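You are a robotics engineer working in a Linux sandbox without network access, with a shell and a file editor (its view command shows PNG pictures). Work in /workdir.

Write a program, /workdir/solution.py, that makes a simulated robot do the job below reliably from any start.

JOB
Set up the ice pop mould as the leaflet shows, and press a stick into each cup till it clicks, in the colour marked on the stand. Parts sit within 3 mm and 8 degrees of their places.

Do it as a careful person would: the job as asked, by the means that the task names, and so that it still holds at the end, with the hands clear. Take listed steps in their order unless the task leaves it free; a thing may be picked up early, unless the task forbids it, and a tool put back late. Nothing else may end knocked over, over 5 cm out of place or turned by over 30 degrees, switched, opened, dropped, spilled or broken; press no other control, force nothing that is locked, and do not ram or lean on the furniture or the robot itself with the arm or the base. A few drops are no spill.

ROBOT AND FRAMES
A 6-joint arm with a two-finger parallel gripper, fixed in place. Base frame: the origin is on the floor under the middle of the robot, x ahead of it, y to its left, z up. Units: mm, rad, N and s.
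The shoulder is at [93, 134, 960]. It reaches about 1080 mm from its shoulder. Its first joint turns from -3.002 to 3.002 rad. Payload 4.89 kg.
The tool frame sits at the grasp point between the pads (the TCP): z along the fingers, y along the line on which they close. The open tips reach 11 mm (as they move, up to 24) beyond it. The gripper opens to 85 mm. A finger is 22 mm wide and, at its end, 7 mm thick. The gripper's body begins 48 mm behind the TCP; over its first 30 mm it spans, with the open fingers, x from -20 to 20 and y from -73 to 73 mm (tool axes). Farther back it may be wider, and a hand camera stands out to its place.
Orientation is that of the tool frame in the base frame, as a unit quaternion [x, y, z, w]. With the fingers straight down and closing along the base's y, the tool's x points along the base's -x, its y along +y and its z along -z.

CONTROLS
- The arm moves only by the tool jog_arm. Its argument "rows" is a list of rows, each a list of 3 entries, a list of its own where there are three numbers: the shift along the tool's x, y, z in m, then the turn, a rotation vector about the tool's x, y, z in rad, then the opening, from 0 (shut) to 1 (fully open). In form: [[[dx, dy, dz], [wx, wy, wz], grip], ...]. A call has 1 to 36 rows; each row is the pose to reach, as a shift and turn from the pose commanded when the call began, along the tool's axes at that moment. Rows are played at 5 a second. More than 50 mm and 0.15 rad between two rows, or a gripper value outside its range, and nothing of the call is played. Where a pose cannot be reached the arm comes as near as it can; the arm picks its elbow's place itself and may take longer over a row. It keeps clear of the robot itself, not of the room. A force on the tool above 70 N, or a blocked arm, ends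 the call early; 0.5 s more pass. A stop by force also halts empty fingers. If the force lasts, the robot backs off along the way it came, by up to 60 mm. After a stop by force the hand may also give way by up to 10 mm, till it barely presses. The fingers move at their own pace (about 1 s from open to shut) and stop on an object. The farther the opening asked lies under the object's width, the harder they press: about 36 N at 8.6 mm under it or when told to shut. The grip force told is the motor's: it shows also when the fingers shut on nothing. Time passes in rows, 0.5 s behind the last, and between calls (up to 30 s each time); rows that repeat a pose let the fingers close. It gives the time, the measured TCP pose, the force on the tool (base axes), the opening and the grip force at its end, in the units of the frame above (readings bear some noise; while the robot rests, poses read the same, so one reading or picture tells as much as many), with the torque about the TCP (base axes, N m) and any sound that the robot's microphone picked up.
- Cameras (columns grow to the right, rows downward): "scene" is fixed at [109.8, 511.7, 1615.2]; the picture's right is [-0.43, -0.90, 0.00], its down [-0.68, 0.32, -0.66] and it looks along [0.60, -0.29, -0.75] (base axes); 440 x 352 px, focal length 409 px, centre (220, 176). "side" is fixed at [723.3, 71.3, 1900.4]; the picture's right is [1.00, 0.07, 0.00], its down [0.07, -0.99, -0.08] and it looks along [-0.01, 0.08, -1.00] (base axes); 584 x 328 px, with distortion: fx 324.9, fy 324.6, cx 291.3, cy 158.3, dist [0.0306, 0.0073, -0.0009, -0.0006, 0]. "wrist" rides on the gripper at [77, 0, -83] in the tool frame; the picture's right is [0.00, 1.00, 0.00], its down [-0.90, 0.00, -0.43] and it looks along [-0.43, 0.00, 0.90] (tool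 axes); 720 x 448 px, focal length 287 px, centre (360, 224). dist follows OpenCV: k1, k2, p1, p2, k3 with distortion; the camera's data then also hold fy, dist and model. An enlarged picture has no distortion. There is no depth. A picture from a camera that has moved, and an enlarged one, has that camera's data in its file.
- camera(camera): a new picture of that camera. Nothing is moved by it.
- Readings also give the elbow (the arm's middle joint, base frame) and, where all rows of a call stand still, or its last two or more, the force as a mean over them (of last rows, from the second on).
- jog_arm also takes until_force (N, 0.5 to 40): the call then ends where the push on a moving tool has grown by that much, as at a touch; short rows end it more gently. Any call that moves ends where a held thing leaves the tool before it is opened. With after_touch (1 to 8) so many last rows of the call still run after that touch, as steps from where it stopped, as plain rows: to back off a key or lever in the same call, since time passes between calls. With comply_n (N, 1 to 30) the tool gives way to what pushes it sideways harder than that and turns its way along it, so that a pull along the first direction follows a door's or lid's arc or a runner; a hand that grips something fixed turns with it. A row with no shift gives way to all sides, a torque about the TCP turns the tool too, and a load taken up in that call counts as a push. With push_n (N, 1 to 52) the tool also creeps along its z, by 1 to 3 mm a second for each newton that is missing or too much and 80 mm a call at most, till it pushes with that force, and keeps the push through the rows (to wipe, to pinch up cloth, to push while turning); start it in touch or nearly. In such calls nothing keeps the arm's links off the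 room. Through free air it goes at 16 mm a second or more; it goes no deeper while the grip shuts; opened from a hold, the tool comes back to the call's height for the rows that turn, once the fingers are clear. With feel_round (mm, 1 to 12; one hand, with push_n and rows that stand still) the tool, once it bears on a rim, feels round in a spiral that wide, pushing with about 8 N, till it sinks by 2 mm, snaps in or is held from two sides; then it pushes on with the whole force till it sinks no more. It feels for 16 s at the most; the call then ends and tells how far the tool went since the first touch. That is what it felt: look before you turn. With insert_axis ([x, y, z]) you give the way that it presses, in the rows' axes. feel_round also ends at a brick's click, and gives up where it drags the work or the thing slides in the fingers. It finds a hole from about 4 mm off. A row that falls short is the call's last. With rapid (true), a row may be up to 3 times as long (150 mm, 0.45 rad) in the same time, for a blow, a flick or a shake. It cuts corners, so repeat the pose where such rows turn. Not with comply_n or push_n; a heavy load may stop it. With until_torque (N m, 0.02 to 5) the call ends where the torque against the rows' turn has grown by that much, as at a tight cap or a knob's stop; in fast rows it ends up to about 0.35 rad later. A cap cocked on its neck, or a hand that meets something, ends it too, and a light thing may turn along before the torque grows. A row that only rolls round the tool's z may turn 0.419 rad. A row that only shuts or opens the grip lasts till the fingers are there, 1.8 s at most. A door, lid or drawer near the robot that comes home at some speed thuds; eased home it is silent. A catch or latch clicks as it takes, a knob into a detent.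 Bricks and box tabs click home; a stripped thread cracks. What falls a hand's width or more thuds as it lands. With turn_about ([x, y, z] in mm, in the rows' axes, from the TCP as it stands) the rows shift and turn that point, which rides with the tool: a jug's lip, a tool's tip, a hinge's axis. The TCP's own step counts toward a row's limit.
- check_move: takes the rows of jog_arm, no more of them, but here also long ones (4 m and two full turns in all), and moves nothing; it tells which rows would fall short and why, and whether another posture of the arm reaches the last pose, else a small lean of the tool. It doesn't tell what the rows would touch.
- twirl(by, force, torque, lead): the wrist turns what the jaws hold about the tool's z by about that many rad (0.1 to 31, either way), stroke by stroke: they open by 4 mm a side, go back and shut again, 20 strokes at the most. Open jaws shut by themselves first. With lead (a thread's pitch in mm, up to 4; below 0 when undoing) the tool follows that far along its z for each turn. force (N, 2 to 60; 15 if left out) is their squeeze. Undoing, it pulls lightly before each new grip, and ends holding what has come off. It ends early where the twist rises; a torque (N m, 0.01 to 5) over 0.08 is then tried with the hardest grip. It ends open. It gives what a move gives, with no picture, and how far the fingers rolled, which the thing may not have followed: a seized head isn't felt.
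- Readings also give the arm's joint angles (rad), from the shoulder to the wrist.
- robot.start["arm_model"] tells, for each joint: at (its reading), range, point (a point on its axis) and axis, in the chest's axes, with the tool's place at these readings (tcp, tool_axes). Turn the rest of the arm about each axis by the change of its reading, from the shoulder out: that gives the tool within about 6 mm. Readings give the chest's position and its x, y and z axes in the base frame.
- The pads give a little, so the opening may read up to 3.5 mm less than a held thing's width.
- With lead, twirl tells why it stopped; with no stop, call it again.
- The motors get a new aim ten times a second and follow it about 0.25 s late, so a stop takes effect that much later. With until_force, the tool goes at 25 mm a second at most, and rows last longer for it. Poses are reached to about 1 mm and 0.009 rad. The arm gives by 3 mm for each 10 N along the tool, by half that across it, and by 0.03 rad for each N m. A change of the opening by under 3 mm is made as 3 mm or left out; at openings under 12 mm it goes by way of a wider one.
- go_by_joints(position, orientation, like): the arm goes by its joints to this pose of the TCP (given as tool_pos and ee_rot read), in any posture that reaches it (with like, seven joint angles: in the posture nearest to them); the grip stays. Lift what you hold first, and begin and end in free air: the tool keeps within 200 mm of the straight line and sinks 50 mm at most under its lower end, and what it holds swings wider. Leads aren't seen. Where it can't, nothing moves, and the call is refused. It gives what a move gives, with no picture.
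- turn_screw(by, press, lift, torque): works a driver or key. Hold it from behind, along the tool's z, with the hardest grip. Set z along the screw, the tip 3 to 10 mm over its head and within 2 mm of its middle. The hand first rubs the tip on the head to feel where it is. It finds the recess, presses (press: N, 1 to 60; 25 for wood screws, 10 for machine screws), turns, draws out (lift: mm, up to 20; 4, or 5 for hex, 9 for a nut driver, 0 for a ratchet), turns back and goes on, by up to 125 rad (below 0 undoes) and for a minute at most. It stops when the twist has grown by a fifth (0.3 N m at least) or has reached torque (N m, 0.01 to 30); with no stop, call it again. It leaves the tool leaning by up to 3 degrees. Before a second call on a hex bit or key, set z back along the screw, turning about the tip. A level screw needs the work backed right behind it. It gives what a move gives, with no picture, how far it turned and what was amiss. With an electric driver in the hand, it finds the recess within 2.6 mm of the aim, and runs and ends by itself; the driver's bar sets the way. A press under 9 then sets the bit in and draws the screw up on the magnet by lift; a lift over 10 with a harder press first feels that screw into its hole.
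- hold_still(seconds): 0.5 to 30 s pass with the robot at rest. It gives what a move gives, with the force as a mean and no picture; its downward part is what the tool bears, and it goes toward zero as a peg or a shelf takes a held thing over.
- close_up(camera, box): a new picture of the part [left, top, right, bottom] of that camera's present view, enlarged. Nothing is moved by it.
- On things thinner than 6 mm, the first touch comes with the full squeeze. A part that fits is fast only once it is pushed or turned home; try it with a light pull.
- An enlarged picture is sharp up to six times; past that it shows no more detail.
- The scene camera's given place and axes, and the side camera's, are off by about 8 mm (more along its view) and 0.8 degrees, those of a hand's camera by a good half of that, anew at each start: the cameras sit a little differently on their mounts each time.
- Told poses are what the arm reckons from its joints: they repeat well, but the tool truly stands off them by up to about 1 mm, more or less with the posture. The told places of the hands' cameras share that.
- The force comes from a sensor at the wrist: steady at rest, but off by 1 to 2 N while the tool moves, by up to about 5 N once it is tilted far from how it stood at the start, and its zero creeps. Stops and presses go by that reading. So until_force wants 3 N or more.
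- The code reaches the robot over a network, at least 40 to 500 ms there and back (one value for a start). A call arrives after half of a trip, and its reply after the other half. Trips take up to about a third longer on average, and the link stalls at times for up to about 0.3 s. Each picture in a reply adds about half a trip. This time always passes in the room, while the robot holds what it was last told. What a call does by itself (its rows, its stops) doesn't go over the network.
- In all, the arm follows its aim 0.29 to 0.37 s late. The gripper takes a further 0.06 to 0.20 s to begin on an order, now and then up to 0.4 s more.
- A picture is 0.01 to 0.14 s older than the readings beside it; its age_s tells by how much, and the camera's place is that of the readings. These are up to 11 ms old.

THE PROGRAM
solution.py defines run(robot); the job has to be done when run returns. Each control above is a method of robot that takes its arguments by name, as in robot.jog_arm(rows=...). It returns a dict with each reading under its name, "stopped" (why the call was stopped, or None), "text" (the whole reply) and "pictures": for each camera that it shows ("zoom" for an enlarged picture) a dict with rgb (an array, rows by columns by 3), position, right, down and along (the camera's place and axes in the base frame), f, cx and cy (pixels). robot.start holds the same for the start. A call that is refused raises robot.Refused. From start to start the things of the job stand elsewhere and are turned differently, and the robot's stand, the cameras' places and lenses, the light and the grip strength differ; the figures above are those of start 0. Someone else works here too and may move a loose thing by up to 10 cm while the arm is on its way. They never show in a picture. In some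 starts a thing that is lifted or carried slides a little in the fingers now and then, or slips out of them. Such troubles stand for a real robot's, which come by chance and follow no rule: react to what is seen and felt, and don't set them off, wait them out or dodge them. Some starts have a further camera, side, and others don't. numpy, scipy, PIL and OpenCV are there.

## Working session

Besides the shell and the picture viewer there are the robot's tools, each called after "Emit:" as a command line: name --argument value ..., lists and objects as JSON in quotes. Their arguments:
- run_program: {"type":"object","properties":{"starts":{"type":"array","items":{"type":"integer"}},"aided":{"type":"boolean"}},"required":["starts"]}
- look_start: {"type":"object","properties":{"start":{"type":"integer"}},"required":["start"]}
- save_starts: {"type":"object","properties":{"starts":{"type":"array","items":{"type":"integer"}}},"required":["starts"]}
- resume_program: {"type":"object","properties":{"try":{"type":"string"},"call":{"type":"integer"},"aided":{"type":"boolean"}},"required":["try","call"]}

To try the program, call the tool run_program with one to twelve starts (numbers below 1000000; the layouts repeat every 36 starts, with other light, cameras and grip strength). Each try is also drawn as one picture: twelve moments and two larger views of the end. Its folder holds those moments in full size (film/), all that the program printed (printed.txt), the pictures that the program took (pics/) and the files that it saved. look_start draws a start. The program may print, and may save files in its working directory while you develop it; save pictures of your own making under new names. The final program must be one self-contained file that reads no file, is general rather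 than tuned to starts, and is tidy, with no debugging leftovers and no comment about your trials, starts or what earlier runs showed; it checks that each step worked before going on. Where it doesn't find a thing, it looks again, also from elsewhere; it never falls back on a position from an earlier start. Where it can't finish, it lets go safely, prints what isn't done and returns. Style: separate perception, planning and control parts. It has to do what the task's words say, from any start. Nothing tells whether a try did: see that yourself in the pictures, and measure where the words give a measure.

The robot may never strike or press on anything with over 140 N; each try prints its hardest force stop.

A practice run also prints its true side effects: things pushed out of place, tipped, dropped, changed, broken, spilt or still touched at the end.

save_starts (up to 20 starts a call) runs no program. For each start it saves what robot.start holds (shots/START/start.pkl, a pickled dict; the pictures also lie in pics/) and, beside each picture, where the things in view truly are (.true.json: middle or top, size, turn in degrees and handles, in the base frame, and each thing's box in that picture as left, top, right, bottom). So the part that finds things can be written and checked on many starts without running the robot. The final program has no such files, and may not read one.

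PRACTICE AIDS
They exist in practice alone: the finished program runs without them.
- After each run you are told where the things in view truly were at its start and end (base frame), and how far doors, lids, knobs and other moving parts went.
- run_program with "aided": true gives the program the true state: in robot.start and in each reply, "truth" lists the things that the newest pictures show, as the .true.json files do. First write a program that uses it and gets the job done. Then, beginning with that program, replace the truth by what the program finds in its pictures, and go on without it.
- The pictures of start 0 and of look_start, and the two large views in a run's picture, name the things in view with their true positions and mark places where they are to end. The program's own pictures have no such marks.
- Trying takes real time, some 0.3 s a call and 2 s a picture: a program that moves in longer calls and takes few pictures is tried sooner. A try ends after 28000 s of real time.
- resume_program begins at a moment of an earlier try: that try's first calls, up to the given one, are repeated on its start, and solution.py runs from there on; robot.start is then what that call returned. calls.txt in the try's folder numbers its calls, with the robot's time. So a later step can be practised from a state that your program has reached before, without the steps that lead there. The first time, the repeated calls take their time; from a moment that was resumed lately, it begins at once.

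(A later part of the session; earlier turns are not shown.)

```bash
cd /workdir && cat src/g_plan.py
```

```text
# ======================================================================================
# Planning: how to take a part
# ======================================================================================

BACK_OFF = 50.0         # the hand comes in, and leaves, along its own axis over this length
PAD_HALF = 11.0
RELEASE_PLAY = 9.0      # the fingers open by this much to let go
BROAD_GRIP = 14.0       # below this opening, a stick's handle is held by its broad faces
STEEP = rad(35)         # up to this slant, a grip counts as one from above

# For each place of holding, the directions that may come to lie along the closing line, and the widths there.
HANDLE_FLATS = ((Y, 2 * HANDLE_HALF[1]), (X, 2 * HANDLE_HALF[0]))
STEM_FLATS = ((Y, 2 * STEM_HALF[1]), (X, 2 * STEM_HALF[0]))
RAIL_FLATS, FACE_FLATS = ((Y, 2 * RAIL_HALF[1]),), ((Z, 2 * RAIL_HALF[2]),)


@dataclasses.dataclass
class Hold:
    """A way to hold a part, in the part's frame."""
    point: tuple
    axes: np.ndarray
    width: float            # of the part between the pads
    depth: float            # how far the finger tips may go beyond the point
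    cost: float
    flats: tuple = ()

    @property
    def widest(self):
        """The width between the pads if the part is rolled the worst way."""
        return max(self.width, np.linalg.norm([width for _, width in self.flats]))

    @property
    def narrowest(self):
        return min([self.width] + [width for _, width in self.flats])

    @property
    def shut_width(self):
        """The width at which the fingers come to rest, having turned the part onto its nearest flat."""
        return min(self.flats, key=lambda flat: flat[1] / ((flat[0] @ self.axes[:, 1]) ** 2 + 1e-9),
                   default=(Y, self.width))[1]

    def settled(self, grip, opening):
        """A part's pose in the tool once the pads have turned it flat between them, and the doubt that is left."""
        flat, width = min(self.flats, key=lambda flat: abs(flat[1] - 1 - opening), default=(Y, np.inf))
        if not -3.5 < opening - width < 1.5:
            return grip, NEAR
        direction, point = grip[:3, :3] @ flat, apply(grip, self.point)
        axis = np.cross(direction, np.copysign(1, direction[1]) * Y)
        swing = turn(unit(axis) * np.arccos(min(abs(direction[1]), 1)))
        return pose(point * (1, 0, 1)) @ swing @ pose(-point) @ grip, np.r_[2.5 - flat, 0.02 + 0.03 * flat]


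@dataclasses.dataclass
class Grasp:
    hold: Hold
    tool: np.ndarray
    opening: float          # of the fingers on the way in
    cost: float


def slant_of(grip):
    """The angle between the fingers and a held part's downward axis; grip is its pose in the tool."""
    return np.arccos(np.clip(-grip[2, 2], -1, 1))


def jaw_axes(roll, slant, bank=0.0):
    """Tool axes in a part's frame: closing along heading(roll), and slanted off straight down."""
    approach = np.sin(slant) * np.cross(Z, heading(roll)) - np.cos(slant) * Z
    return np.column_stack([np.cross(heading(roll), approach), heading(roll), approach]) @ turn(bank * X)[:3, :3]


def rolls_of(part, step):
    """Turns about a part's axis; on a lying part, the first of them is level."""
    level = np.arctan2(part.pose[2, 0], -part.pose[2, 1]) if is_lying(part) else 0.0
    return level + rad(np.arange(0, 360, step))


def rail_holds(part, places=(0, 25, 55, 80), slant_step=10, most_bank=8):
    for x, slant, bank, depth in itertools.product(np.union1d(places, np.negative(places)), range(-50, 51, slant_step),
                                                   range(-most_bank, most_bank + 1, 4), (8.0, 3.5)):
        yield Hold((x, 0, 0), jaw_axes(np.pi / 2, rad(slant), rad(bank)), 2 * RAIL_HALF[1], depth,
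                   (x / 45) ** 2 + (bank / 6) ** 2, RAIL_FLATS)


def last_rail_holds(part):
    """Closely spaced holds for a rail that is hard to get at, and holds by the faces for one that is on edge."""
    yield from rail_holds(part, (12, 40, 55, 68, 80, 92), 5, 16)
    for x, side, slant, bank, depth in itertools.product((-100, -84, -56, -28, 28, 56, 84, 100), (1, -1),
                                                         range(-45, 46, 15), range(-24, 25, 8), (14.0, 9.0)):
        axes = turn(side * np.pi / 2 * X)[:3, :3] @ turn(rad(slant) * Y)[:3, :3] @ turn(rad(bank) * X)[:3, :3]
        yield Hold((x, side * RAIL_HALF[1], 0), axes, 2 * RAIL_HALF[2], depth,
                   (x / 60) ** 2 + (slant / 40) ** 2 + (bank / 12) ** 2, FACE_FLATS)


def collar_hold(roll, slant):
    return Hold((0, 0, 77), jaw_axes(roll, slant), 2 * COLLAR_RADIUS, 5.0, 0.0)


def cup_holds(part):
    for roll, slant in itertools.product(rolls_of(part, 15), rad(np.arange(0, 150, 10))):
        if slant < rad(75):
            yield collar_hold(roll, slant)
        if slant > rad(45):
            yield Hold((0, 0, 45), jaw_axes(roll, slant), 29.0, 9.0, 0.5)


def handle_hold(roll, slant, z):
    across = np.abs(heading(roll)[:2])
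    twist = np.arctan2(*across)
    depth = (z - DISC_TOP - 1.5 - PAD_HALF * np.sin(slant)) / max(np.cos(slant), 0.01)
    return Hold((0, 0, z), jaw_axes(roll, slant), 2 * (HANDLE_HALF - 1) @ across + 2, min(depth, 14),
                0.8 * np.sin(2 * twist) ** 2 + 1.2 * np.sin(twist) ** 2 + 0.03 * (z - 20), HANDLE_FLATS)


def end_hold(roll, slant, aside):
    """By the handle's very end, with only one edge of the pads on it."""
    hold = handle_hold(roll, slant, 31)
    outward = hold.axes[:, 0] * np.sign(hold.axes[2, 0])
    return dataclasses.replace(hold, point=hold.point + aside * outward, cost=hold.cost + aside / 4)


def stem_hold(roll, slant, z, depth=7.0):
    across = np.abs(heading(roll)[:2])
    return Hold((0, 0, z), jaw_axes(roll, slant), 2 * STEM_HALF @ across, depth, 2 - z / 50 - across[0] / 2, STEM_FLATS)


def rim_hold(roll, bank=0.0):
    axes = np.column_stack([np.cross(Z, -heading(roll)), Z, -heading(roll)]) @ turn(bank * X)[:3, :3]
    return Hold(DISC_RADIUS * heading(roll) + DISC_TOP / 2 * Z, axes, DISC_TOP, 5.0, 3.5 + 8 * abs(bank))


def stick_holds(part):
    """By the handle; and, only to move a stick that lies badly, by the stem or by the disc's rim."""
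    for roll, slant in itertools.product(rolls_of(part, 15), rad(np.arange(0, 160, 7.5))):
        yield from (handle_hold(roll, slant, z) for z in ((20, 28) if slant < rad(100) else (27,)))
        yield from (stem_hold(roll, slant, z) for z in (-25, -42) if slant > rad(75))
    yield from map(rim_hold, rolls_of(part, 7.5))


def last_stick_holds(part):
    """Closely spaced holds at the outermost places of a stick that is hard to get at."""
    for roll in rolls_of(part, 4):
        yield from (rim_hold(roll, bank) for bank in rad([-16, -12, -8, -4, 4, 8, 12, 16]))
        yield from (stem_hold(roll, slant, z, 5.0) for slant in rad(np.arange(30, 166, 3)) for z in (-47, -55))
        yield from (end_hold(roll, slant, aside) for slant in rad(np.arange(60, 166, 3)) for aside in (0, 4, 8))


def rack_holds(board):
    """On the block of the rack that lies near the board's middle line."""
    for x, slant in itertools.product((190, 215, 240, 265), rad(np.arange(-50, 51, 10))):
        yield Hold((x, RACK_ROWS[1], RACK_TOP), jaw_axes(np.pi / 2, slant), 2 * RACK_HALF_WIDTH, 14.0, abs(slant))


HOLDS = dict(rail=rail_holds, cup=cup_holds, stick=stick_holds)
LAST_HOLDS = dict(rail=last_rail_holds, stick=last_stick_holds)


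def grasps_on(part, holds):
    """Grasps from above, each as deep as the surface under the part allows. It is hard to see
    how a lying part is rolled, so the fingers had better open for the worst case."""
    grasps = []
    for hold in holds(part):
        point, axes = apply(part.pose, hold.point), part.pose[:3, :3] @ hold.axes
        if axes[2, 2] > -0.4 or abs(axes[2, 1]) > 0.8:
            continue
        roomy = hold.widest if is_lying(part) else hold.width
        for opening, extra in {hold.width + 7: 2.5, roomy + 7: 0.8, roomy + 14: 0.0}.items():
            corner = PAD_HALF * abs(axes[2, 0]) + (opening / 2 + 7.5) * abs(axes[2, 1])
            depths = {min(hold.depth, (point[2] - floor - 1.8 - corner) / -axes[2, 2]) for floor in (0, BOARD_TOP)}
            for depth in (depth for depth in depths if depth >= 1):
                tool = pose(point + (depth - finger_tip(hold.width)) * axes[:, 2], axes)
                cost = hold.cost + extra + 2 * np.exp(-depth / 3)
                grasps += [Grasp(hold, side, 2 * round(opening / 2), cost) for side in (tool, tool * (-1, -1, 1, 1))]
    return grasps


def followed(grasp, part, before):
    """The tool pose of a grasp that was planned when the part was thought to be at another pose."""
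    anchor = np.multiply(grasp.hold.point, (part.kind == "rail", 0, 1))
    old, new = apply(before, anchor), apply(part.pose, anchor)
    if is_lying(part) or part.kind != "stick":
        new[2] = old[2]
    a, b = (T[:2, 2 if is_lying(part) else 0] for T in (before, part.pose))
    swing = wrap(np.arctan2(b[1], b[0]) - np.arctan2(a[1], a[0]), np.pi)
    return pose(new) @ turn(swing * Z) @ pose(-old) @ grasp.tool


def with_ways_out(tools, lift):
    """For each tool pose: itself, backed off along its axis, and lifted straight up."""
    return np.stack([tools, tools @ shift(z=-BACK_OFF), shift(z=lift) @ tools], axis=1)


@dataclasses.dataclass
class Margins:
    """How near to its limits the arm may go. A plan leaves room for what turns out otherwise."""
    share: float            # of the margins at the joints
    lean: float             # of the fingers, from straight down
    gap: float              # to other things


PLANNED, NEEDED = Margins(1.0, rad(80), 0.8), Margins(0.6, rad(88), -1.2)


def posture_costs(space, stages, margins=PLANNED):
    """The joint angles for sets of tool poses, and what each set costs; inf where out of reach."""
    joints = space.joints(stages.reshape(-1, 4, 4)).reshape(stages.shape[:2] + (6,))
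    lean = np.arccos(np.clip(-stages[:, 0, 2, 2], -1, 1))
    costs = (lean / rad(50)) ** 2 + 4 * np.exp(-joints[..., 2].min(1) / 0.25)
    usable = space.allowed(joints, margins.share).all(1) & (np.ptp(joints[..., 5], axis=1) < 1) & (lean < margins.lean)
    return joints, np.where(usable, costs, np.inf)


def clearance_costs(space, joints, opening, width, bodies, margins=PLANNED):
    """What it costs to pass this near to other things, open on the way in and shut on the way up."""
    there, backed, lifted = np.moveaxis(joints, 1, 0)
    least = np.full(len(joints), FAR)
    for postures, openings in ((there, opening), (there, width), ((2 * there + backed) / 3, opening),
                               (backed, opening), ((there + lifted) / 2, width)):
        left = np.flatnonzero(least > margins.gap)
        gaps = space.gaps(postures[left], np.broadcast_to(openings, len(joints))[left], bodies)
        gaps[:, 0] = np.where(gaps[:, 0] > margins.gap, FAR, -FAR)
        least[left] = np.minimum(least[left], gaps.min(1))
    return np.where(least > margins.gap, 2.5 * np.exp(-(least - 1) / 3.5), np.inf)


def lift_for(part):
    """How far a part has to go straight up to come free."""
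    return 70.0 if part.kind == "stick" and not is_lying(part) else 40.0


def usable_grasps(space, part, others, holds, extra_cost=lambda grasp: 0.0):
    """The grasps that the arm can make, the best first."""
    grasps = grasps_on(part, holds)
    for grasp in grasps:
        grasp.cost += extra_cost(grasp)
    grasps = [grasp for grasp in grasps if np.isfinite(grasp.cost)]
    if not grasps:
        return []
    joints, costs = posture_costs(space, with_ways_out(np.array([grasp.tool for grasp in grasps]), lift_for(part)))
    left = np.flatnonzero(np.isfinite(costs))
    openings, widths = np.array([(grasp.opening, 2 * round(grasp.hold.width / 2)) for grasp in grasps])[left].T
    costs[left] += clearance_costs(space, joints[left], openings, widths, others)
    costs[left] += np.where(space.gaps(joints[left, 0], widths + 4, [part])[:, 2] > 0.3, 0, np.inf)
    for grasp, cost in zip(grasps, costs):
        grasp.cost += cost
    return sorted((grasp for grasp in grasps if np.isfinite(grasp.cost)), key=lambda grasp: grasp.cost)


# ======================================================================================
# Planning: where to put a part
# ======================================================================================

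MOST_ATTEMPTS = 10      # moves for one seat


@dataclasses.dataclass(eq=False)
class Seat:
    """A part's place in the mould, and the seats that have to be filled before it."""
    name: str
    kind: str
    place: np.ndarray       # in the stand's frame
    column: int = None
    supports: tuple = ()
    part: Body = None
    clicked: bool = False
    squared: bool = False   # whether the pads held the stick's handle by its broad faces as it went in
    attempts: int = 0
    setbacks: int = 0

    def hear(self, sound):
        """Notes a push fit going home, or coming out."""
        self.clicked = "click" in sound or "snap" in sound or (self.clicked and "pop" not in sound)

    def _offset(self, part, stand):
        return invert(stand.pose @ self.place) @ part.pose

    def fits(self, part, stand):
        """Whether a part is seen in this place. Pegs, holes and plugs centre it better than it can be
        seen; but a stick turns freely, unless the pads have squared it."""
        off = self._offset(part, stand)
        turned = 0.0 if self.kind == "cup" else abs(wrap(yaw_of(off), np.pi))
        return np.linalg.norm(off[:3, 3]) < 6 and tilt_of(off) < rad(7) and turned < rad(10 if self.squared else 4)

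    def harbours(self, part, stand):
        """Whether a stick stands with its stem in this seat's cup."""
        off = self._offset(part, stand)
        return (self.kind == part.kind == "stick" and tilt_of(off) < rad(30) and off[2, 3] < -STICK_TIP - 10
                and np.linalg.norm(apply(off, -off[2, 3] * Z)[:2]) < CUP_BORE)


def leaflet_steps():
    """The seats of the mould, step by step as the leaflet lists them."""
    rows, columns = (("back", ROW_Y), ("front", -ROW_Y)), list(enumerate(zip(("left", "middle", "right"), CUP_XS)))
    rail_top = WALL_TOP + 2 * RAIL_HALF[2]
    rails = [Seat(f"{row} rail", "rail", shift(0, y, rail_top - RAIL_HALF[2])) for row, y in rows]
    cups = [[Seat(f"{row} {side} cup", "cup", shift(x, y, rail_top - COLLAR_FOOT), column, (rail,))
             for column, (side, x) in columns] for (row, y), rail in zip(rows, rails)]
    sticks = [[Seat(cup.name.replace("cup", "stick"), "stick", cup.place @ shift(z=CUP_HEIGHT), cup.column, (cup,))
               for cup in row] for row in cups]
    return [rails] + cups + sticks


def turned_about(places, count):
    turns = [turn(yaw * Z) for yaw in np.arange(count) * 2 * np.pi / count]
    return np.reshape([place @ each for place in places for each in turns], (-1, 4, 4))


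class ToSeat:
    """The goal of putting a part in its place. Loosely, a stick is only stood in its cup, turned
< truncated lines 310-324 >
..._HALF[1] else np.inf
        by_edges = self.seat.kind == "stick" and width > BROAD_GRIP and not self.loosely
        return 2 * (slant / rad(65)) ** 2 if slant < (STEEP if self.in_place or by_edges else rad(77)) else np.inf

    def places(self, grip):
        """Poses at which to let go of the part, and their costs."""
        if self.seat.kind != "cup" and not self.loosely:
            return turned_about([self.place], 2), np.zeros(2)
        drops, costs = ((5, 9, 18, 28), (0, 0.6, 1.0, 1.4)) if self.loosely else ((0, 3, 6, 9), (0, 0.75, 1.5, 2.25))
        return turned_about([self.place @ shift(z=drop) for drop in drops], 24), np.repeat(costs, 24)


RESTING_TILT = dict(cup=rad(85), stick=rad(107))
FOOTPRINT = dict(cup=60.0, stick=45.0)      # the ground has to be level this far round a part
# A rail that is held by its faces is stood on its lower edge, leaning so far that it falls flat.
LEANINGS = [shift(0, -15, -RAIL_HALF[2]) @ turn(rad(angle) * X) @ shift(0, *RAIL_HALF[1:]) for angle in (30, 45, 60)]
RETAKES = dict(cup=[collar_hold(-np.pi / 2, rad(slant)) for slant in (35, 60)],
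               stick=[handle_hold(-np.pi / 2, rad(slant), 20) for slant in (55, 72)])


class ToParking:
    """The goal of putting a part down on free ground, so that it is easy to take again."""
    lift = 40.0
    loosely = in_place = False

    def __init__(self, space, scene, part):
        self.space, self.scene, self.part = space, scene, part
        fixtures = [Body("fixtures", FIXTURES, scene.board.pose)] * (part.kind != "rail")
        self.raised = scene.obstacles(part, scene.board) + fixtures

    def suits(self, slant, width):
        return 0.0

    def _grounds(self):
        """The best level spots, each with several headings, and their costs. A good spot is near the
        part, well within reach, and far from other things and from the table's edge."""
        spots = grid((-440, 441), (-135, 226), (0, 1), step=40.0).reshape(-1, 3)
        outside = np.max(np.abs(spots[:, :2] - (0, np.mean(BOARD_Y))) - (BOARD_X[1], np.ptp(BOARD_Y) / 2), axis=1)
        spots[outside < 0, 2] = BOARD_TOP
        spots = apply(self.scene.board.pose, spots[np.abs(outside) > FOOTPRINT[self.part.kind]])
        reach = np.linalg.norm((spots - self.space.shoulder)[:, :2], axis=1)
        room = np.min([body.gap(spots + 20 * Z) for body in self.raised], axis=0)
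        costs = ((90 - room.clip(max=90)) / 25 + (np.maximum(np.abs(reach - 690) - 100, 0) / 50) ** 2
                 + 8 * np.exp(-edge_distance(spots, self.scene.front) / 40)
                 + np.linalg.norm(spots - self.part.middle, axis=1) / 400)
        best = np.argsort(costs)[:12]
        return turned_about([pose(spot) for spot in spots[best]], 12), np.repeat(costs[best], 12)

    def _retaking_costs(self):
        """For each of the grounds, what it costs to take the part that lies there in a way that suits its seat."""
        poses, holds = self._grounds[0] @ self._resting(turn(RESTING_TILT[self.part.kind] * Y)), RETAKES[self.part.kind]
        obstacles, least = self.scene.as_built(self.part), np.full(len(poses), 12.0)
        for hold, side in itertools.product(holds, (1, (-1, -1, 1, 1))):
            tools = poses @ pose(hold.point, hold.axes) @ shift(z=3 - finger_tip(hold.width)) * side
            joints, costs = posture_costs(self.space, with_ways_out(tools, self.lift))
            left = np.flatnonzero(costs < least)
            costs[left] += clearance_costs(self.space, joints[left], hold.widest + 14, hold.width, obstacles)
            least = np.minimum(least, costs)
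        return least

    def _resting(self, turned):
        return shift(z=-apply(turned, self.part.shape.corners)[:, 2].min()) @ turned

    def places(self, grip):
        """Poses at which to let go of the part, and their costs. A rail goes onto a pair of rests."""
        kind = self.part.kind
        if kind == "rail":
            poses = turned_about([self.scene.board.pose @ start for start in RAIL_STARTS], 2)
            if abs(grip[1, 2]) > 0.7:
                poses = turned_about([flat @ leaning for flat in poses for leaning in LEANINGS], 2)
            costs = 4 * np.arccos(poses[:, 2, 2].clip(max=1))
        elif kind == "cup" and slant_of(grip) < rad(65):
            poses, costs = self._grounds
        else:
            rolled = turn(RESTING_TILT[kind] * Y) @ turned_about([np.eye(4)], 72)
            poses = self._grounds[0] @ self._resting(rolled[np.argmin((rolled @ invert(grip))[:, 2, 2])])
            costs = self._grounds[1] + self._retaking_costs
        balls = LOAD_BALLS[kind]
        clear = ball_gaps(apply(poses, balls[:, :3]), balls[:, 3], self.raised).min(1) > 8
        return np.concatenate([poses[clear], shift(z=5) @ poses[clear]]), np.r_[costs[clear], costs[clear] + 2]


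@dataclasses.dataclass
class Placing:
    goal: object
    part: np.ndarray        # the part's pose when it is let go
    tool: np.ndarray
    cost: float


def load_of(part, grip):
    """A held part as balls in the tool frame."""
    balls = LOAD_BALLS[part.kind]
    return np.column_stack([apply(grip, balls[:, :3]), balls[:, 3]])


def placings(space, part, grip, width, goal, others, hand, margins=PLANNED):
    """The ways to let go of a held part at its goal, the best first. Short ways from the hand are preferred."""
    poses, costs = goal.places(grip)
    if not len(poses):
        return []
    tools = poses @ invert(grip)
    joints, posture = posture_costs(space, with_ways_out(tools, goal.lift), margins)
    way = np.abs(joints[:, 2] - space.joints(hand)).max(1)
    way_costs = (0.6 if part.kind == "rail" else 0.2) * way + 0.4 * np.minimum(way / 0.15, 1)
    costs = costs + posture + np.nan_to_num(way_costs)
    if goal.in_place:
        costs[way > 2] = np.inf
    left = np.flatnonzero(np.isfinite(costs))
    costs[left] += clearance_costs(space, joints[left], width + RELEASE_PLAY, width, others, margins)
    return [Placing(goal, poses[i], tools[i], costs[i]) for i in np.argsort(costs) if np.isfinite(costs[i])]


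# ======================================================================================
# Planning: the next move
# ======================================================================================

PARKING_COST = dict(rail=3.5, cup=9.0, stick=9.0)
SLIDE_LENGTHS = (48.0, 70.0, 100.0)
BOARD_FRINGE = np.vstack([BOARD.edges[:, 0]] + [line((x, BOARD_Y[0], 5), (x, BOARD_Y[1], 5), 60) for x in BOARD_X])


def hides_stem(grip):
    """Whether a held stick's disc hides its stem from the hand's camera."""
    eye = apply(invert(grip), CAMERA_IN_TOOL[:3, 3])
    return np.linalg.norm(eye[:2]) * STICK_TIP / (STICK_TIP - eye[2]) < DISC_RADIUS + 2


@dataclasses.dataclass
class Move:
    part: Body
    grasp: Grasp
    grip: np.ndarray        # the part's pose in the tool, as expected
    placing: Placing

    @property
    def goal(self):
        return self.placing.goal

    @property
    def cost(self):
        return self.grasp.cost + self.placing.cost


@dataclasses.dataclass
class Slide:
    """A shift of the whole board along the table, by a grip on its rack."""
    grasp: Grasp
    way: np.ndarray


class Planner:
    """Chooses the moves that build the mould, in the leaflet's order."""

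    def __init__(self, space, scene, steps):
        self.space, self.scene, self.steps = space, scene, steps
        self.within_reach = set()       # sticks that can still be taken when the mould is built
        self.failed = []                # tool poses of grasps that led to a setback

    def open_seats(self):
        """The empty seats of the earliest step that is not done."""
        for step in self.steps:
            seats = [seat for seat in step if not seat.part and seat.attempts < MOST_ATTEMPTS
                     and all(support.part for support in seat.supports)]
            if seats:
                return sorted(seats, key=lambda seat: seat.setbacks // 2)
        return []

    def next_move(self, hand):
        """The seat to work for and the move to make, or None."""
        seats = self.open_seats()
        for seat in seats:
            move = self._fetching(hand) if seat is seats[0] else None
            move = move or self._toward(seat, hand)
            if move:
                return seat, move
        return None

    def freeing_slide(self, hand):
        """The shortest slide of the board toward the robot that lets the hand get at a part beside it, or None."""
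        scene = self.scene
        inward = scene.board.pose[:3, 0] * np.sign(apply(invert(scene.board.pose), self.space.shoulder)[0])
        for way in np.outer(SLIDE_LENGTHS, inward):
            slide = self.slide(way, hand)
            if slide:
                scene.shift_board(way)
                helps = any(self._toward(seat, hand) for seat in self.open_seats())
                scene.shift_board(-way)
                if helps:
                    return slide
        return None

    def slide(self, way, hand):
        """How to shift the board by a vector without running it into anything, or None."""
        scene, board = self.scene, self.scene.board
        stages = np.array([pose(place) for place in line(np.zeros(3), way, 21)])
        swept = apply(stages @ board.pose, BOARD_FRINGE)
        for body in scene.on_table() + scene.clutter:
            gaps = body.gap(swept.reshape(-1, 3)).reshape(swept.shape[:2]).min(1)
            if gaps.min() < min(gaps[0] - 1.5, 5):
                return None
        for grasp in usable_grasps(self.space, board, scene.obstacles(board), rack_holds):
            joints, costs = posture_costs(self.space, with_ways_out(stages @ grasp.tool, lift_for(board)))
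            if np.isfinite(costs + clearance_costs(self.space, joints, grasp.opening, grasp.hold.width,
                                                   scene.clutter)).all() and self._approachable(grasp, hand):
                return Slide(grasp, way)
        return None

    def _fetching(self, hand):
        """A move that brings a stick nearer while the growing mould does not yet bar the way to it."""
        scene = self.scene
        for part in scene.loose:
            if part.kind != "stick" or part in self.within_reach or part.parkings > 2 or self._harbour(part):
                continue
            grasps = usable_grasps(self.space, part, scene.as_built(*scene.loose), stick_holds)
            if grasps and grasps[0].cost < 9:
                self.within_reach.add(part)
                continue
            move = self._best_move(part, ToParking(self.space, scene, part), hand)
            if move and not (grasps and grasps[0].cost < move.grasp.cost + 1.5):
                return move
        return None

    def _harbour(self, part):
        return next((seat for seat in self.scene.seats if seat.harbours(part, self.scene.stand)), None)

    def _belongs(self, part, seat):
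        return part.kind == seat.kind and (part.kind != "stick" or part.tint == self.scene.marks[seat.column])

    def _is_stray(self, part):
        """Whether a loose part lies on the mould, other than as a stick in a cup of its colour."""
        seat, (x, y, _) = self._harbour(part), apply(invert(self.scene.stand.pose), part.middle)
        return abs(x) < 110 and abs(y) < 66 and not (seat and self._belongs(part, seat))

    def _toward(self, seat, hand):
        """The move that leaves the least to do for this seat. What lies astray on the mould goes first."""
        loose = sorted(self.scene.loose, key=lambda part: (is_lying(part), np.linalg.norm(part.pose[:2, 3])))
        parts = [part for part in loose if self._belongs(part, seat)]
        move = self._best_of(filter(self._is_stray, loose), seat, hand)
        for part in parts:
            if self._harbour(part) is seat:
                return move or self._best_move(part, ToSeat(seat, self.scene.stand, in_place=True), hand)
        return move or self._best_of((part for part in parts if not self._harbour(part)), seat, hand)

    def _best_of(self, parts, seat, hand):
        """The best move for one of the first few parts that can be moved, counting the moves that are left to do."""
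        stand, best, least = self.scene.stand, None, np.inf
        for number, part in enumerate(parts):
            if best and number >= 2:
                break
            goals = [(ToSeat(seat, stand), 0.0)] + [(ToSeat(seat, stand, loosely=True), 3.0)] * (part.kind == "stick")
            goals *= self._belongs(part, seat)
            goals += [(ToParking(self.space, self.scene, part), PARKING_COST[part.kind] + 5 * part.parkings)]
            for goal, rest in goals:
                move = self._best_move(part, goal, hand) if rest + 1.5 < least else None
                if move and move.cost + rest < least:
                    best, least = move, move.cost + rest
        return best

    def _best_move(self, part, goal, hand):
        """The best way in which a part can be brought to a goal, or None."""
        def extra_cost(grasp):
            failures = sum(alike(grasp.tool, tool, 25, 0.25) for tool in self.failed)
            blind = part.kind == "stick" and not goal.in_place and hides_stem(invert(grasp.tool) @ part.pose)
            return goal.suits(slant_of(grasp.hold.axes), grasp.hold.shut_width) + 2.5 * failures + blind

        others, moves, tried = self.scene.obstacles(part), [], []
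        grasps = usable_grasps(self.space, part, others, HOLDS[part.kind], extra_cost)
        if not grasps and (part.kind == "rail" or part.kind == "stick" and isinstance(goal, ToParking)):
            grasps = usable_grasps(self.space, part, others, LAST_HOLDS[part.kind], extra_cost)
        for grasp in grasps:
            width = grasp.hold.shut_width
            grip, _ = grasp.hold.settled(invert(grasp.tool) @ part.pose, width)
            if any(alike(grip, other, 3, 0.05) for other in tried):
                continue
            tried.append(grip)
            found = placings(self.space, part, grip, width, goal, others, grasp.tool)
            moves += [Move(part, grasp, grip, placing) for placing in found[:1]]
            if len(moves) >= 6 or len(tried) >= 60:
                break
        return next((move for move in sorted(moves, key=lambda move: move.cost) if self._passable(move, hand)), None)

    def _approachable(self, grasp, hand):
        start = grasp.tool @ shift(z=-BACK_OFF)
        return self.space.route(hand, start, grasp.opening, self.scene.obstacles()) is not None

    def _passable(self, move, hand):
        """Whether there are clear ways to the part, and on with it to its goal."""
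        grasp, part = move.grasp, move.part
        return self._approachable(grasp, hand) and (move.goal.in_place or self.space.route(
            shift(z=lift_for(part)) @ grasp.tool, shift(z=move.goal.lift) @ move.placing.tool, grasp.hold.width,
            self.scene.obstacles(part), load_of(part, move.grip)) is not None)
```

```bash
cd /workdir && cat src/i_survey.py src/j_hand.py src/k_job.py
```

```text
# ======================================================================================
# Control: looking round
# ======================================================================================

# Each overview: where the camera stands, what it looks at, and which way is up in the picture.
OVERVIEWS = [((0, -250, 330), (0, 0, 30), 90), ((290, -160, 400), (280, 10, 0), 90),
             ((250, 60, 400), (300, 40, 0), 0), ((60, 190, 400), (140, 50, 0), -40),
             ((-250, 170, 400), (-230, 30, 0), 200), ((-40, 0, 420), (-40, 40, 0), 140)]
FURTHER_OVERVIEWS = 4       # chosen to show the places that these leave out
WATCHED = grid((-520, 521), (-160, 241), (40, 41), step=40.0).reshape(-1, 3)
FIRST_LOOKS = [((-40, -120, 540), (0, 30, 0), 90), ((-200, -160, 560), (-60, 30, 0), 90)]
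# Until the table has been seen, the arm keeps out of these boxes: the work, and all behind it.
UNSEEN = [Body("unseen", Shape(plain=[box((-500, 500), (-180, 300), (0, 150)),
                                      box((-500, 500), (300, 700), (0, 330))]), np.eye(4))]


class Surveyor:
    """Finds the board, sets the frame on it, and takes overviews of the table."""

    def __init__(self, arm):
        self.arm, self.space = arm, arm.space
        self.rounds = 0

    def _view_from(self, tools, obstacles):
        """A list with the view from the first of these tool poses that the arm gets to, or an empty one."""
        for tool in tools[:20]:
            path = self.space.route(self.arm.pose, tool, self.arm.opening, obstacles)
            if path is not None:
                return [self.arm.look()] if self.arm.follow(path) else []
        return []

    def _views_from(self, viewpoints, obstacles, offset):
        return [view for eye, target, roll in viewpoints for view in
                self._view_from(overview_poses(self.space, np.add(eye, offset), target, rad(roll)), obstacles)]

    def _overviews(self, obstacles, offset):
        views = self._views_from(OVERVIEWS, obstacles, offset)
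        for _ in range(FURTHER_OVERVIEWS if views else 0):
            views += self._view_from(further_overviews(self.space, WATCHED, [view.tool for view in views]), obstacles)
        return views

    def _reframe(self, board_pose, views, bodies=()):
        self.space.frame = self.space.frame @ board_pose
        for view in views:
            view.told = invert(board_pose) @ view.told
        for body in bodies:
            body.pose = invert(board_pose) @ body.pose

    def _glances(self):
        """The pictures given at the start; then new ones, with the hand raised and swung to both sides."""
        yield [View(picture, np.eye(4), Lens()) for picture in self.arm.robot.start["pictures"].values()]
        raised = self.space.joints(shift(z=150) @ self.arm.pose)[0]
        for swing in (0.0, 0.5, -0.5, 1.0, -1.0):
            path = self.space.route(self.arm.pose, self.space.tools(raised + swing * np.eye(6)[0])[0], FULL_OPENING, [])
            if path is not None and self.arm.follow(path):
                yield [self.arm.look()]

    def _find_board(self):
        """Sets the frame roughly on the board."""
        for views in self._glances():
            found = [board for board in map(locate_board, views) if board is not None]
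            if found:
                break
        else:
            raise Setback("the board is not to be seen")
        self._reframe(found[np.argmax(board_scorer(views)(np.array(found)))], views)
        higher = max(self.arm.pose[2, 3] + 130 - FIRST_LOOKS[0][0][2], 0)
        looks = self._views_from(FIRST_LOOKS, [], (0, 0, higher))
        seeds = [shift(*place) for place in grid((-150, 151), (-150, 151), (-120, 151), step=20.0).reshape(-1, 3)]
        board = search(board_scorer(looks), np.array(seeds), (12, 12, 12, 0, 0, 0.05))
        self._reframe(board, [])

    def first_survey(self, seats):
        self._find_board()
        views = self._overviews(UNSEEN, (0, 0, 0))
        if len(views) < 3:
            raise Setback("the table cannot be looked over")
        self.arm.lens.gain = TABLE_COLOUR / table_colour(views)
        bodies = calibrate(views)
        if not bodies or bodies[0].kind != "board":
            raise Setback("the board does not look as it should")
        self._reframe(levelled(bodies[0].pose, bodies[0].pose[2, 3]), views, bodies)
        stands = [body for body in bodies if body.kind == "stand"] + [Body("stand", STAND, STAND_START, "white")]
        scene = Scene(seats, bodies[0], stands[0], [body for body in bodies if body.kind == "rail"], table_front(views))
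        scene.update(views)
        return scene

    def survey(self, scene):
        """Looks the table over anew, from slightly other places each time."""
        self.rounds += 1
        scene.update(self._overviews(scene.obstacles() + UNSEEN, 35 * heading(2.4 * self.rounds)))


# ======================================================================================
# Control: taking and placing
# ======================================================================================

CLEAR_HEIGHT = 190.0
TOUCH = 5.0                                         # N; the push that counts as a touch
STEM_DRAG = 18.0                                    # N; more than the drag of a stem going into its cup
PRESS_FORCES = (14.0, 24.0, 34.0, 42.0)             # N
BOARD_DRAG = 35.0                                   # N; more than it takes to slide the board
SQUEEZE = dict(rail=7, cup=4, stick=30, board=10)   # the opening asked lies this far under the width
PLAY = dict(rail=3.0, cup=4.0, stick=46.0)          # first touched lower than this, a part has found its place


class Hand:
    """Picks parts up and puts them down, checking each step by sight and touch."""

    def __init__(self, arm, scene):
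        self.arm, self.space, self.scene = arm, arm.space, scene
        self.held = self.grip = None    # the part in the fingers, and its pose in the tool frame
        self.grip_doubt = NEAR
        self.lifted_from = None         # the tool's pose before the lift, while the part hangs free

    def make(self, move, wary):
        """Carries a move out. If wary, it first makes sure of the things round the part, too."""
        if isinstance(move.goal, ToSeat):
            move.goal.seat.clicked &= move.goal.in_place
            self.arm.listener = move.goal.seat.hear
        self._take(move.part, move.grasp, wary)
        if not move.goal.in_place:
            self._lift()
            self._measure_grip(self.arm.look())
        self._put(move.goal)

    def slide_board(self, slide):
        """Takes the rack between the fingers and slowly slides the board. A second, short pull
        makes up for what the arm gives under the drag."""
        arm, grasp = self.arm, slide.grasp
        arm.set_opening(grasp.opening)
        self._go(grasp.tool @ shift(z=-BACK_OFF))
        arrived = arm.move(grasp.tool, until_force=TOUCH)
        if arrived:
            arm.set_opening(grasp.hold.width - SQUEEZE["board"])
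            arm.relax()
            start = arm.place
            for _ in range(2):
                lacking = pose((start + slide.way - arm.place) * (1, 1, 0))
                arrived = arrived and arm.holding and arm.move(lacking @ arm.pose, 4.0, rest=2, until_force=BOARD_DRAG)
            self.scene.shift_board((arm.place - start) * (1, 1, 0))
            arm.relax()
            arm.set_opening(grasp.opening)
        arm.move(arm.pose @ shift(z=-BACK_OFF), rest=2, until_force=2 * TOUCH)
        if not arrived:
            raise Setback("it did not slide all the way")
        self._rise()

    def put_away(self):
        """Lets go of whatever is still held, on free ground or where it came from, and rises."""
        if self.lifted_from is not None and self.arm.holding:
            with contextlib.suppress(Setback):
                self._put(ToParking(self.space, self.scene, self.held))
        if self.lifted_from is not None and self.arm.holding:
            with contextlib.suppress(Setback):
                self._go(shift(z=lift_for(self.held) + 10) @ self.lifted_from)
            self.arm.move(shift(z=self.lifted_from[2, 3] - self.arm.pose[2, 3]) @ self.arm.pose, until_force=TOUCH)
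        if self.held and self.arm.holding:
            self._let_go()
        self.held = self.lifted_from = None
        self._rise()

    def _go(self, tool):
        """Travels to a pose by a clear way."""
        way = self._way_to(tool)
        path = self.space.carrying_route(*way, self.scene.front) if self.held else self.space.route(*way)
        if path is None:
            raise Setback("there is no clear way")
        if not self.arm.follow(path, CARRY_STEP if self.held else TRAVEL_STEP):
            raise Setback("the move was cut short")

    def _way_to(self, tool):
        """What has to be known to find a route from here."""
        load = load_of(self.held, self.grip) if self.held else None
        return self.arm.pose, tool, self.arm.opening, self.scene.obstacles(self.held), load

    def _rise(self):
        """Brings the empty hand up, clear of all the work."""
        joints = self.space.raised(self.arm.pose, CLEAR_HEIGHT)
        if joints is not None and self.arm.pose[2, 3] < CLEAR_HEIGHT - 5:
            tool = self.space.tools(joints)[0]
            try:
                self._go(tool)
            except Setback:
                self.arm.move(tool, until_force=2 * TOUCH)

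    def _take(self, part, grasp, wary):
        """Shuts the fingers on a part."""
        self.arm.set_opening(grasp.opening)
        self._go(grasp.tool @ shift(z=-BACK_OFF))
        tool = self._aim_at(part, grasp, wary)
        self.arm.move(tool @ shift(z=-BACK_OFF + 5))
        if not self.arm.move(tool, until_force=TOUCH):
            if distance(self.arm.pose, tool) > min(4, grasp.hold.depth - 2):
                self.arm.move(tool @ shift(z=-BACK_OFF))
                raise Setback(f"the fingers met something on the way to a {part.kind}")
            self.arm.move(shift(z=0.8) @ self.arm.pose)
        self.arm.set_opening(max(grasp.hold.width - SQUEEZE[part.kind], 0))
        self.held, self.grip = part, invert(self.arm.pose) @ part.pose
        if not self.arm.holding or self.arm.opening < grasp.hold.narrowest - 4:
            self._let_go(grasp.opening)
            raise Setback(f"the fingers shut beside a {part.kind}")
        self.grip, self.grip_doubt = grasp.hold.settled(self.grip, self.arm.opening)

    def _aim_at(self, part, grasp, wary):
        """Looks at the part from close by, and lets the planned grasp follow it."""
        scene, before, views, others = self.scene, part.pose, [self.arm.look()], self.scene.things(part)
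        if not confirm(views, part, others, NEAR, nearby(views, part, others)):
            raise Setback(f"a {part.kind} is not where it was seen")
        if wary and any(is_missing(views, other, scene.things(other)) for other in scene.loose
                        if other is not part and distance(other.pose, grasp.tool) < 250):
            raise Setback("something near has been moved")
        tool = followed(grasp, part, before)
        if not alike(tool, grasp.tool, 8, rad(15)):
            raise SecondThought(f"the {part.kind} lies otherwise than it seemed")
        return tool

    def _lift(self):
        start = self.arm.pose
        if not self.arm.move(shift(z=lift_for(self.held)) @ start, rest=2, until_force=2 * TOUCH):
            if self.arm.holding:
                self.arm.move(start, until_force=TOUCH)
            raise Setback(f"a {self.held.kind} did not come up")
        self.lifted_from = start

    def _measure_grip(self, view):
        """Finds how the part sits in the fingers, also after it has slid."""
        part, others = self.held, self.scene.things(self.held)
        part.pose = view.tool @ self.grip
        if not confirm([view], part, others, self.grip_doubt, nearby([view], part, others, view.tool[:3, 1])):
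            raise Setback(f"the {part.kind} is not seen in the fingers")
        self.grip = invert(view.tool) @ part.pose

    def _placings(self, goal):
        return placings(self.space, self.held, self.grip, self.arm.opening, goal,
                        self.scene.obstacles(self.held), self.arm.pose, NEEDED)

    def _choose_placing(self, goal):
        """The best way to the goal for the part as it is held, or else to a goal on the way there."""
        goals = [goal] if np.isfinite(goal.suits(slant_of(self.grip), self.arm.opening)) else []
        if isinstance(goal, ToSeat):
            goals += [ToSeat(goal.seat, goal.stand, loosely=True)] * (self.held.kind == "stick")
            goals += [ToParking(self.space, self.scene, self.held)]
        for option in goals:
            for placing in self._placings(option)[:8]:
                if self.space.route(*self._way_to(shift(z=option.lift) @ placing.tool)) is not None:
                    return placing
        raise Setback(f"the {self.held.kind} cannot be put down as it is held")

    def _hover(self, goal):
        """Brings the held part over its goal, and corrects by sight till it hangs right."""
        for attempt in range(6):
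            placing = self._choose_placing(goal)
            goal, above = placing.goal, shift(z=placing.goal.lift) @ placing.tool
            if attempt and alike(self.arm.pose, above, 5, 0.05):
                return placing
            self._go(above)
            view = self.arm.look()
            self._measure_grip(view)
            trust = 0.0 if self.held.kind == "rail" else 0.5    # a rail hides most of the stand
            if isinstance(goal, ToSeat) and not self.scene.follow_mould(view, trust):
                raise Setback("the stand is not where it was seen")
        raise Setback(f"the {self.held.kind} keeps shifting in the fingers")

    def _has_sunk(self, placing):
        """Whether the held part is low enough to have found its place."""
        goal, play = placing.goal, 20.0
        if isinstance(goal, ToSeat):
            play = PLAY[self.held.kind] - goal.loosely * (placing.part[2, 3] - goal.place[2, 3])
        return self.arm.pose[2, 3] - placing.tool[2, 3] < play

    def _feel_for_pegs(self, placing):
        """A rail has little play on its pegs. If it rests on them, it is pressed a little, and then moved about."""
        if self.arm.holding and not self._has_sunk(placing):
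            self.arm.move(shift(z=-1.5) @ placing.tool, step=2.0, until_force=2 * TOUCH)
        if self.arm.holding and not self._has_sunk(placing):
            self.arm.feel_down()

    def _lower(self, goal):
        """Lowers the held part till it has found its place; after a miss it looks and tries again."""
        for _ in range(4):
            placing = self._hover(goal)
            goal, above = placing.goal, shift(z=placing.goal.lift) @ placing.tool
            self.arm.move(above, rest=1)
            self.arm.move(shift(z=-1.5) @ placing.tool, step=5.0, until_force=TOUCH)
            if self.held.kind == "rail":
                self._feel_for_pegs(placing)
            if not self.arm.holding:
                raise Setback(f"the {self.held.kind} slipped out")
            if self._has_sunk(placing):
                self.lifted_from = None
                return placing
            self.arm.move(shift(z=above[2, 3] - self.arm.pose[2, 3]) @ self.arm.pose, rest=2)
        raise Setback(f"the {self.held.kind} does not go into its place")

    def _set_straight(self, goal):
        """Turns a stick that stands in its cup upright and the right way round, at its present height."""
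        found = self._placings(goal)
        if not found:
            raise Setback("the stick cannot be turned as it is held")
        now = self.arm.pose @ self.grip
        way = step_between(now, shift(z=max(now[2, 3] - found[0].part[2, 3], 0)) @ found[0].part)
        path = [now @ nudge(share * way) @ invert(self.grip) for share in np.linspace(0, 1, 20)]
        if not self.arm.play(paced(path, 3.0), rest=1):
            raise Setback("the stick does not turn")
        return found[0]

    def _push_in(self, placing):
        """Pushes a stick into its cup and then, unless it is to stay loose, harder and harder till it has clicked.
        The hardest pushes are kept for a grip from above; from the side, the stick would pivot in the fingers."""
        arm, tool, goal = self.arm, placing.tool, placing.goal
        if arm.pose[2, 3] > tool[2, 3] + 4:
            arm.move(tool, step=5.0, until_force=STEM_DRAG)
        for force in PRESS_FORCES[:0 if goal.loosely else 2 if slant_of(self.grip) > STEEP else None]:
            arm.move(shift(z=-0.5 * force) @ tool, step=1.4, until_force=float(np.clip(force - arm.push, 3, 40)))
            if goal.seat.clicked:
                break
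        goal.seat.squared = not goal.loosely and arm.opening < BROAD_GRIP
        arm.ease()

    def _let_go(self, opening=None):
        self.held.pose = self.arm.pose @ self.grip
        self.held = self.lifted_from = None
        self.arm.set_opening(opening or self.arm.opening + RELEASE_PLAY)
        self.arm.move(self.arm.pose @ shift(z=-BACK_OFF), rest=2, until_force=2 * TOUCH)

    def _put(self, goal):
        """Puts the held part down, and makes sure that it is there."""
        part, scene = self.held, self.scene
        placing = self._set_straight(goal) if goal.in_place else self._lower(goal)
        goal, seating = placing.goal, isinstance(placing.goal, ToSeat)
        if seating and part.kind == "stick":
            self._push_in(placing)
        self._let_go()
        if part.kind == "rail" and not seating:
            part.pose = levelled(part.pose, RAIL_STARTS[0][2, 3])
        views, others = [self.arm.look()], scene.things(part)
        guesses = nearby(views, part, others)
        if seating:
            guesses = itertools.chain([pose(goal.place[:3, 3], axes_from(Z, part.pose[:3, 0]))], guesses)
        if not confirm(views, part, others, NEAR, guesses):
            raise Setback(f"the {part.kind} is not seen where it was put")
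        if seating and goal.seat.fits(part, scene.stand) and (part.kind != "stick" or goal.seat.clicked):
            scene.put_in(part, goal.seat)
            scene.follow_mould(views[0])
        self._rise()
# ======================================================================================
# Control: the job
# ======================================================================================

MOST_SURVEYS = 3        # in a row, for a part that is not found or cannot be reached
MOST_SLIDES = 3         # of the board, out of the way; as many more may bring it back
BOARD_PLAY = 3.0        # this near to where it first lay, the board is in its place


class Job:
    """Works through the leaflet's steps. After any setback it looks again and plans anew."""

    def __init__(self, robot):
        self.robot, self.space = robot, Space(robot.start)
        self.arm = Arm(robot, self.space)
        self.surveyor = Surveyor(self.arm)
        self.steps = leaflet_steps()
        self.seats = [seat for step in self.steps for seat in step]
        self.scene = self.hand = self.planner = None
        self.surveys = 0                # since the latest move
        self.slides = 0

    def begin(self):
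        self.scene = self.surveyor.first_survey(self.seats)
        self.hand = Hand(self.arm, self.scene)
        self.planner = Planner(self.space, self.scene, self.steps)
        self.surveys = 1

    def survey(self):
        self.surveyor.survey(self.scene)
        self.surveys += 1

    def advance(self, seat, move):
        """Makes one move toward filling the seat."""
        seat.attempts += 1
        move.part.parkings += isinstance(move.goal, ToParking)
        self.surveys = 0
        try:
            self.hand.make(move, wary=seat.setbacks < 2)
        except SecondThought:
            pass
        except (Setback, self.robot.Refused) as setback:
            print(f"{seat.name}: {setback}")
            seat.setbacks += 1
            self.planner.failed.append(move.grasp.tool)
            self.hand.put_away()
            self.survey()

    def slide(self, slide):
        """Slides the board, and looks where everything is then."""
        self.slides += 1
        self.surveys = 0
        try:
            self.hand.slide_board(slide)
        except (Setback, self.robot.Refused) as setback:
            print(f"board: {setback}")
            self.hand.put_away()
        self.survey()

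    def serve(self, seats):
        """Does the next thing for the open seats: a move, else a new look, else a slide of the board."""
        if choice := self.planner.next_move(self.arm.pose):
            self.advance(*choice)
        elif self.surveys and self.slides < MOST_SLIDES and (slide := self.planner.freeing_slide(self.arm.pose)):
            self.slide(slide)
        elif self.surveys < MOST_SURVEYS:
            self.survey()
        else:
            for seat in seats:
                print(f"{seat.name}: no way is found to bring a part there")
                seat.attempts = MOST_ATTEMPTS

    @property
    def board_astray(self):
        return self.slides > 0 and distance(self.scene.board.pose, np.eye(4)) > BOARD_PLAY

    def work(self):
        """Fills the seats, and brings the board back if it was slid. The work is looked over
        before the first stick goes in, and at the end."""
        sticks_begun = False
        while True:
            seats = self.planner.open_seats()
            if not self.surveys and (not seats or seats[0].kind == "stick" and not sticks_begun):
                self.survey()
            elif seats:
                sticks_begun |= seats[0].kind == "stick"
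                self.serve(seats)
            elif (self.board_astray and self.slides < 2 * MOST_SLIDES
                  and (slide := self.planner.slide(-self.scene.board.pose[:3, 3], self.arm.pose))):
                self.slide(slide)
            else:
                return

    def run(self):
        try:
            self.begin()
            self.work()
        except Exception as error:      # whatever has gone wrong, the hand has to end empty and clear
            print(f"The job is given up: {error}")
            if self.hand:
                    self.hand.put_away()
        left = [seat.name for seat in self.seats if not seat.part]
        left += ["sliding the board back"] * self.board_astray
        left += ["the last check of the mould"] * bool(self.scene and not self.scene.mould_seen)
        print(f"Not done: {', '.join(left)}." if left else "The mould is set up.")


def run(robot):
    Job(robot).run()
```

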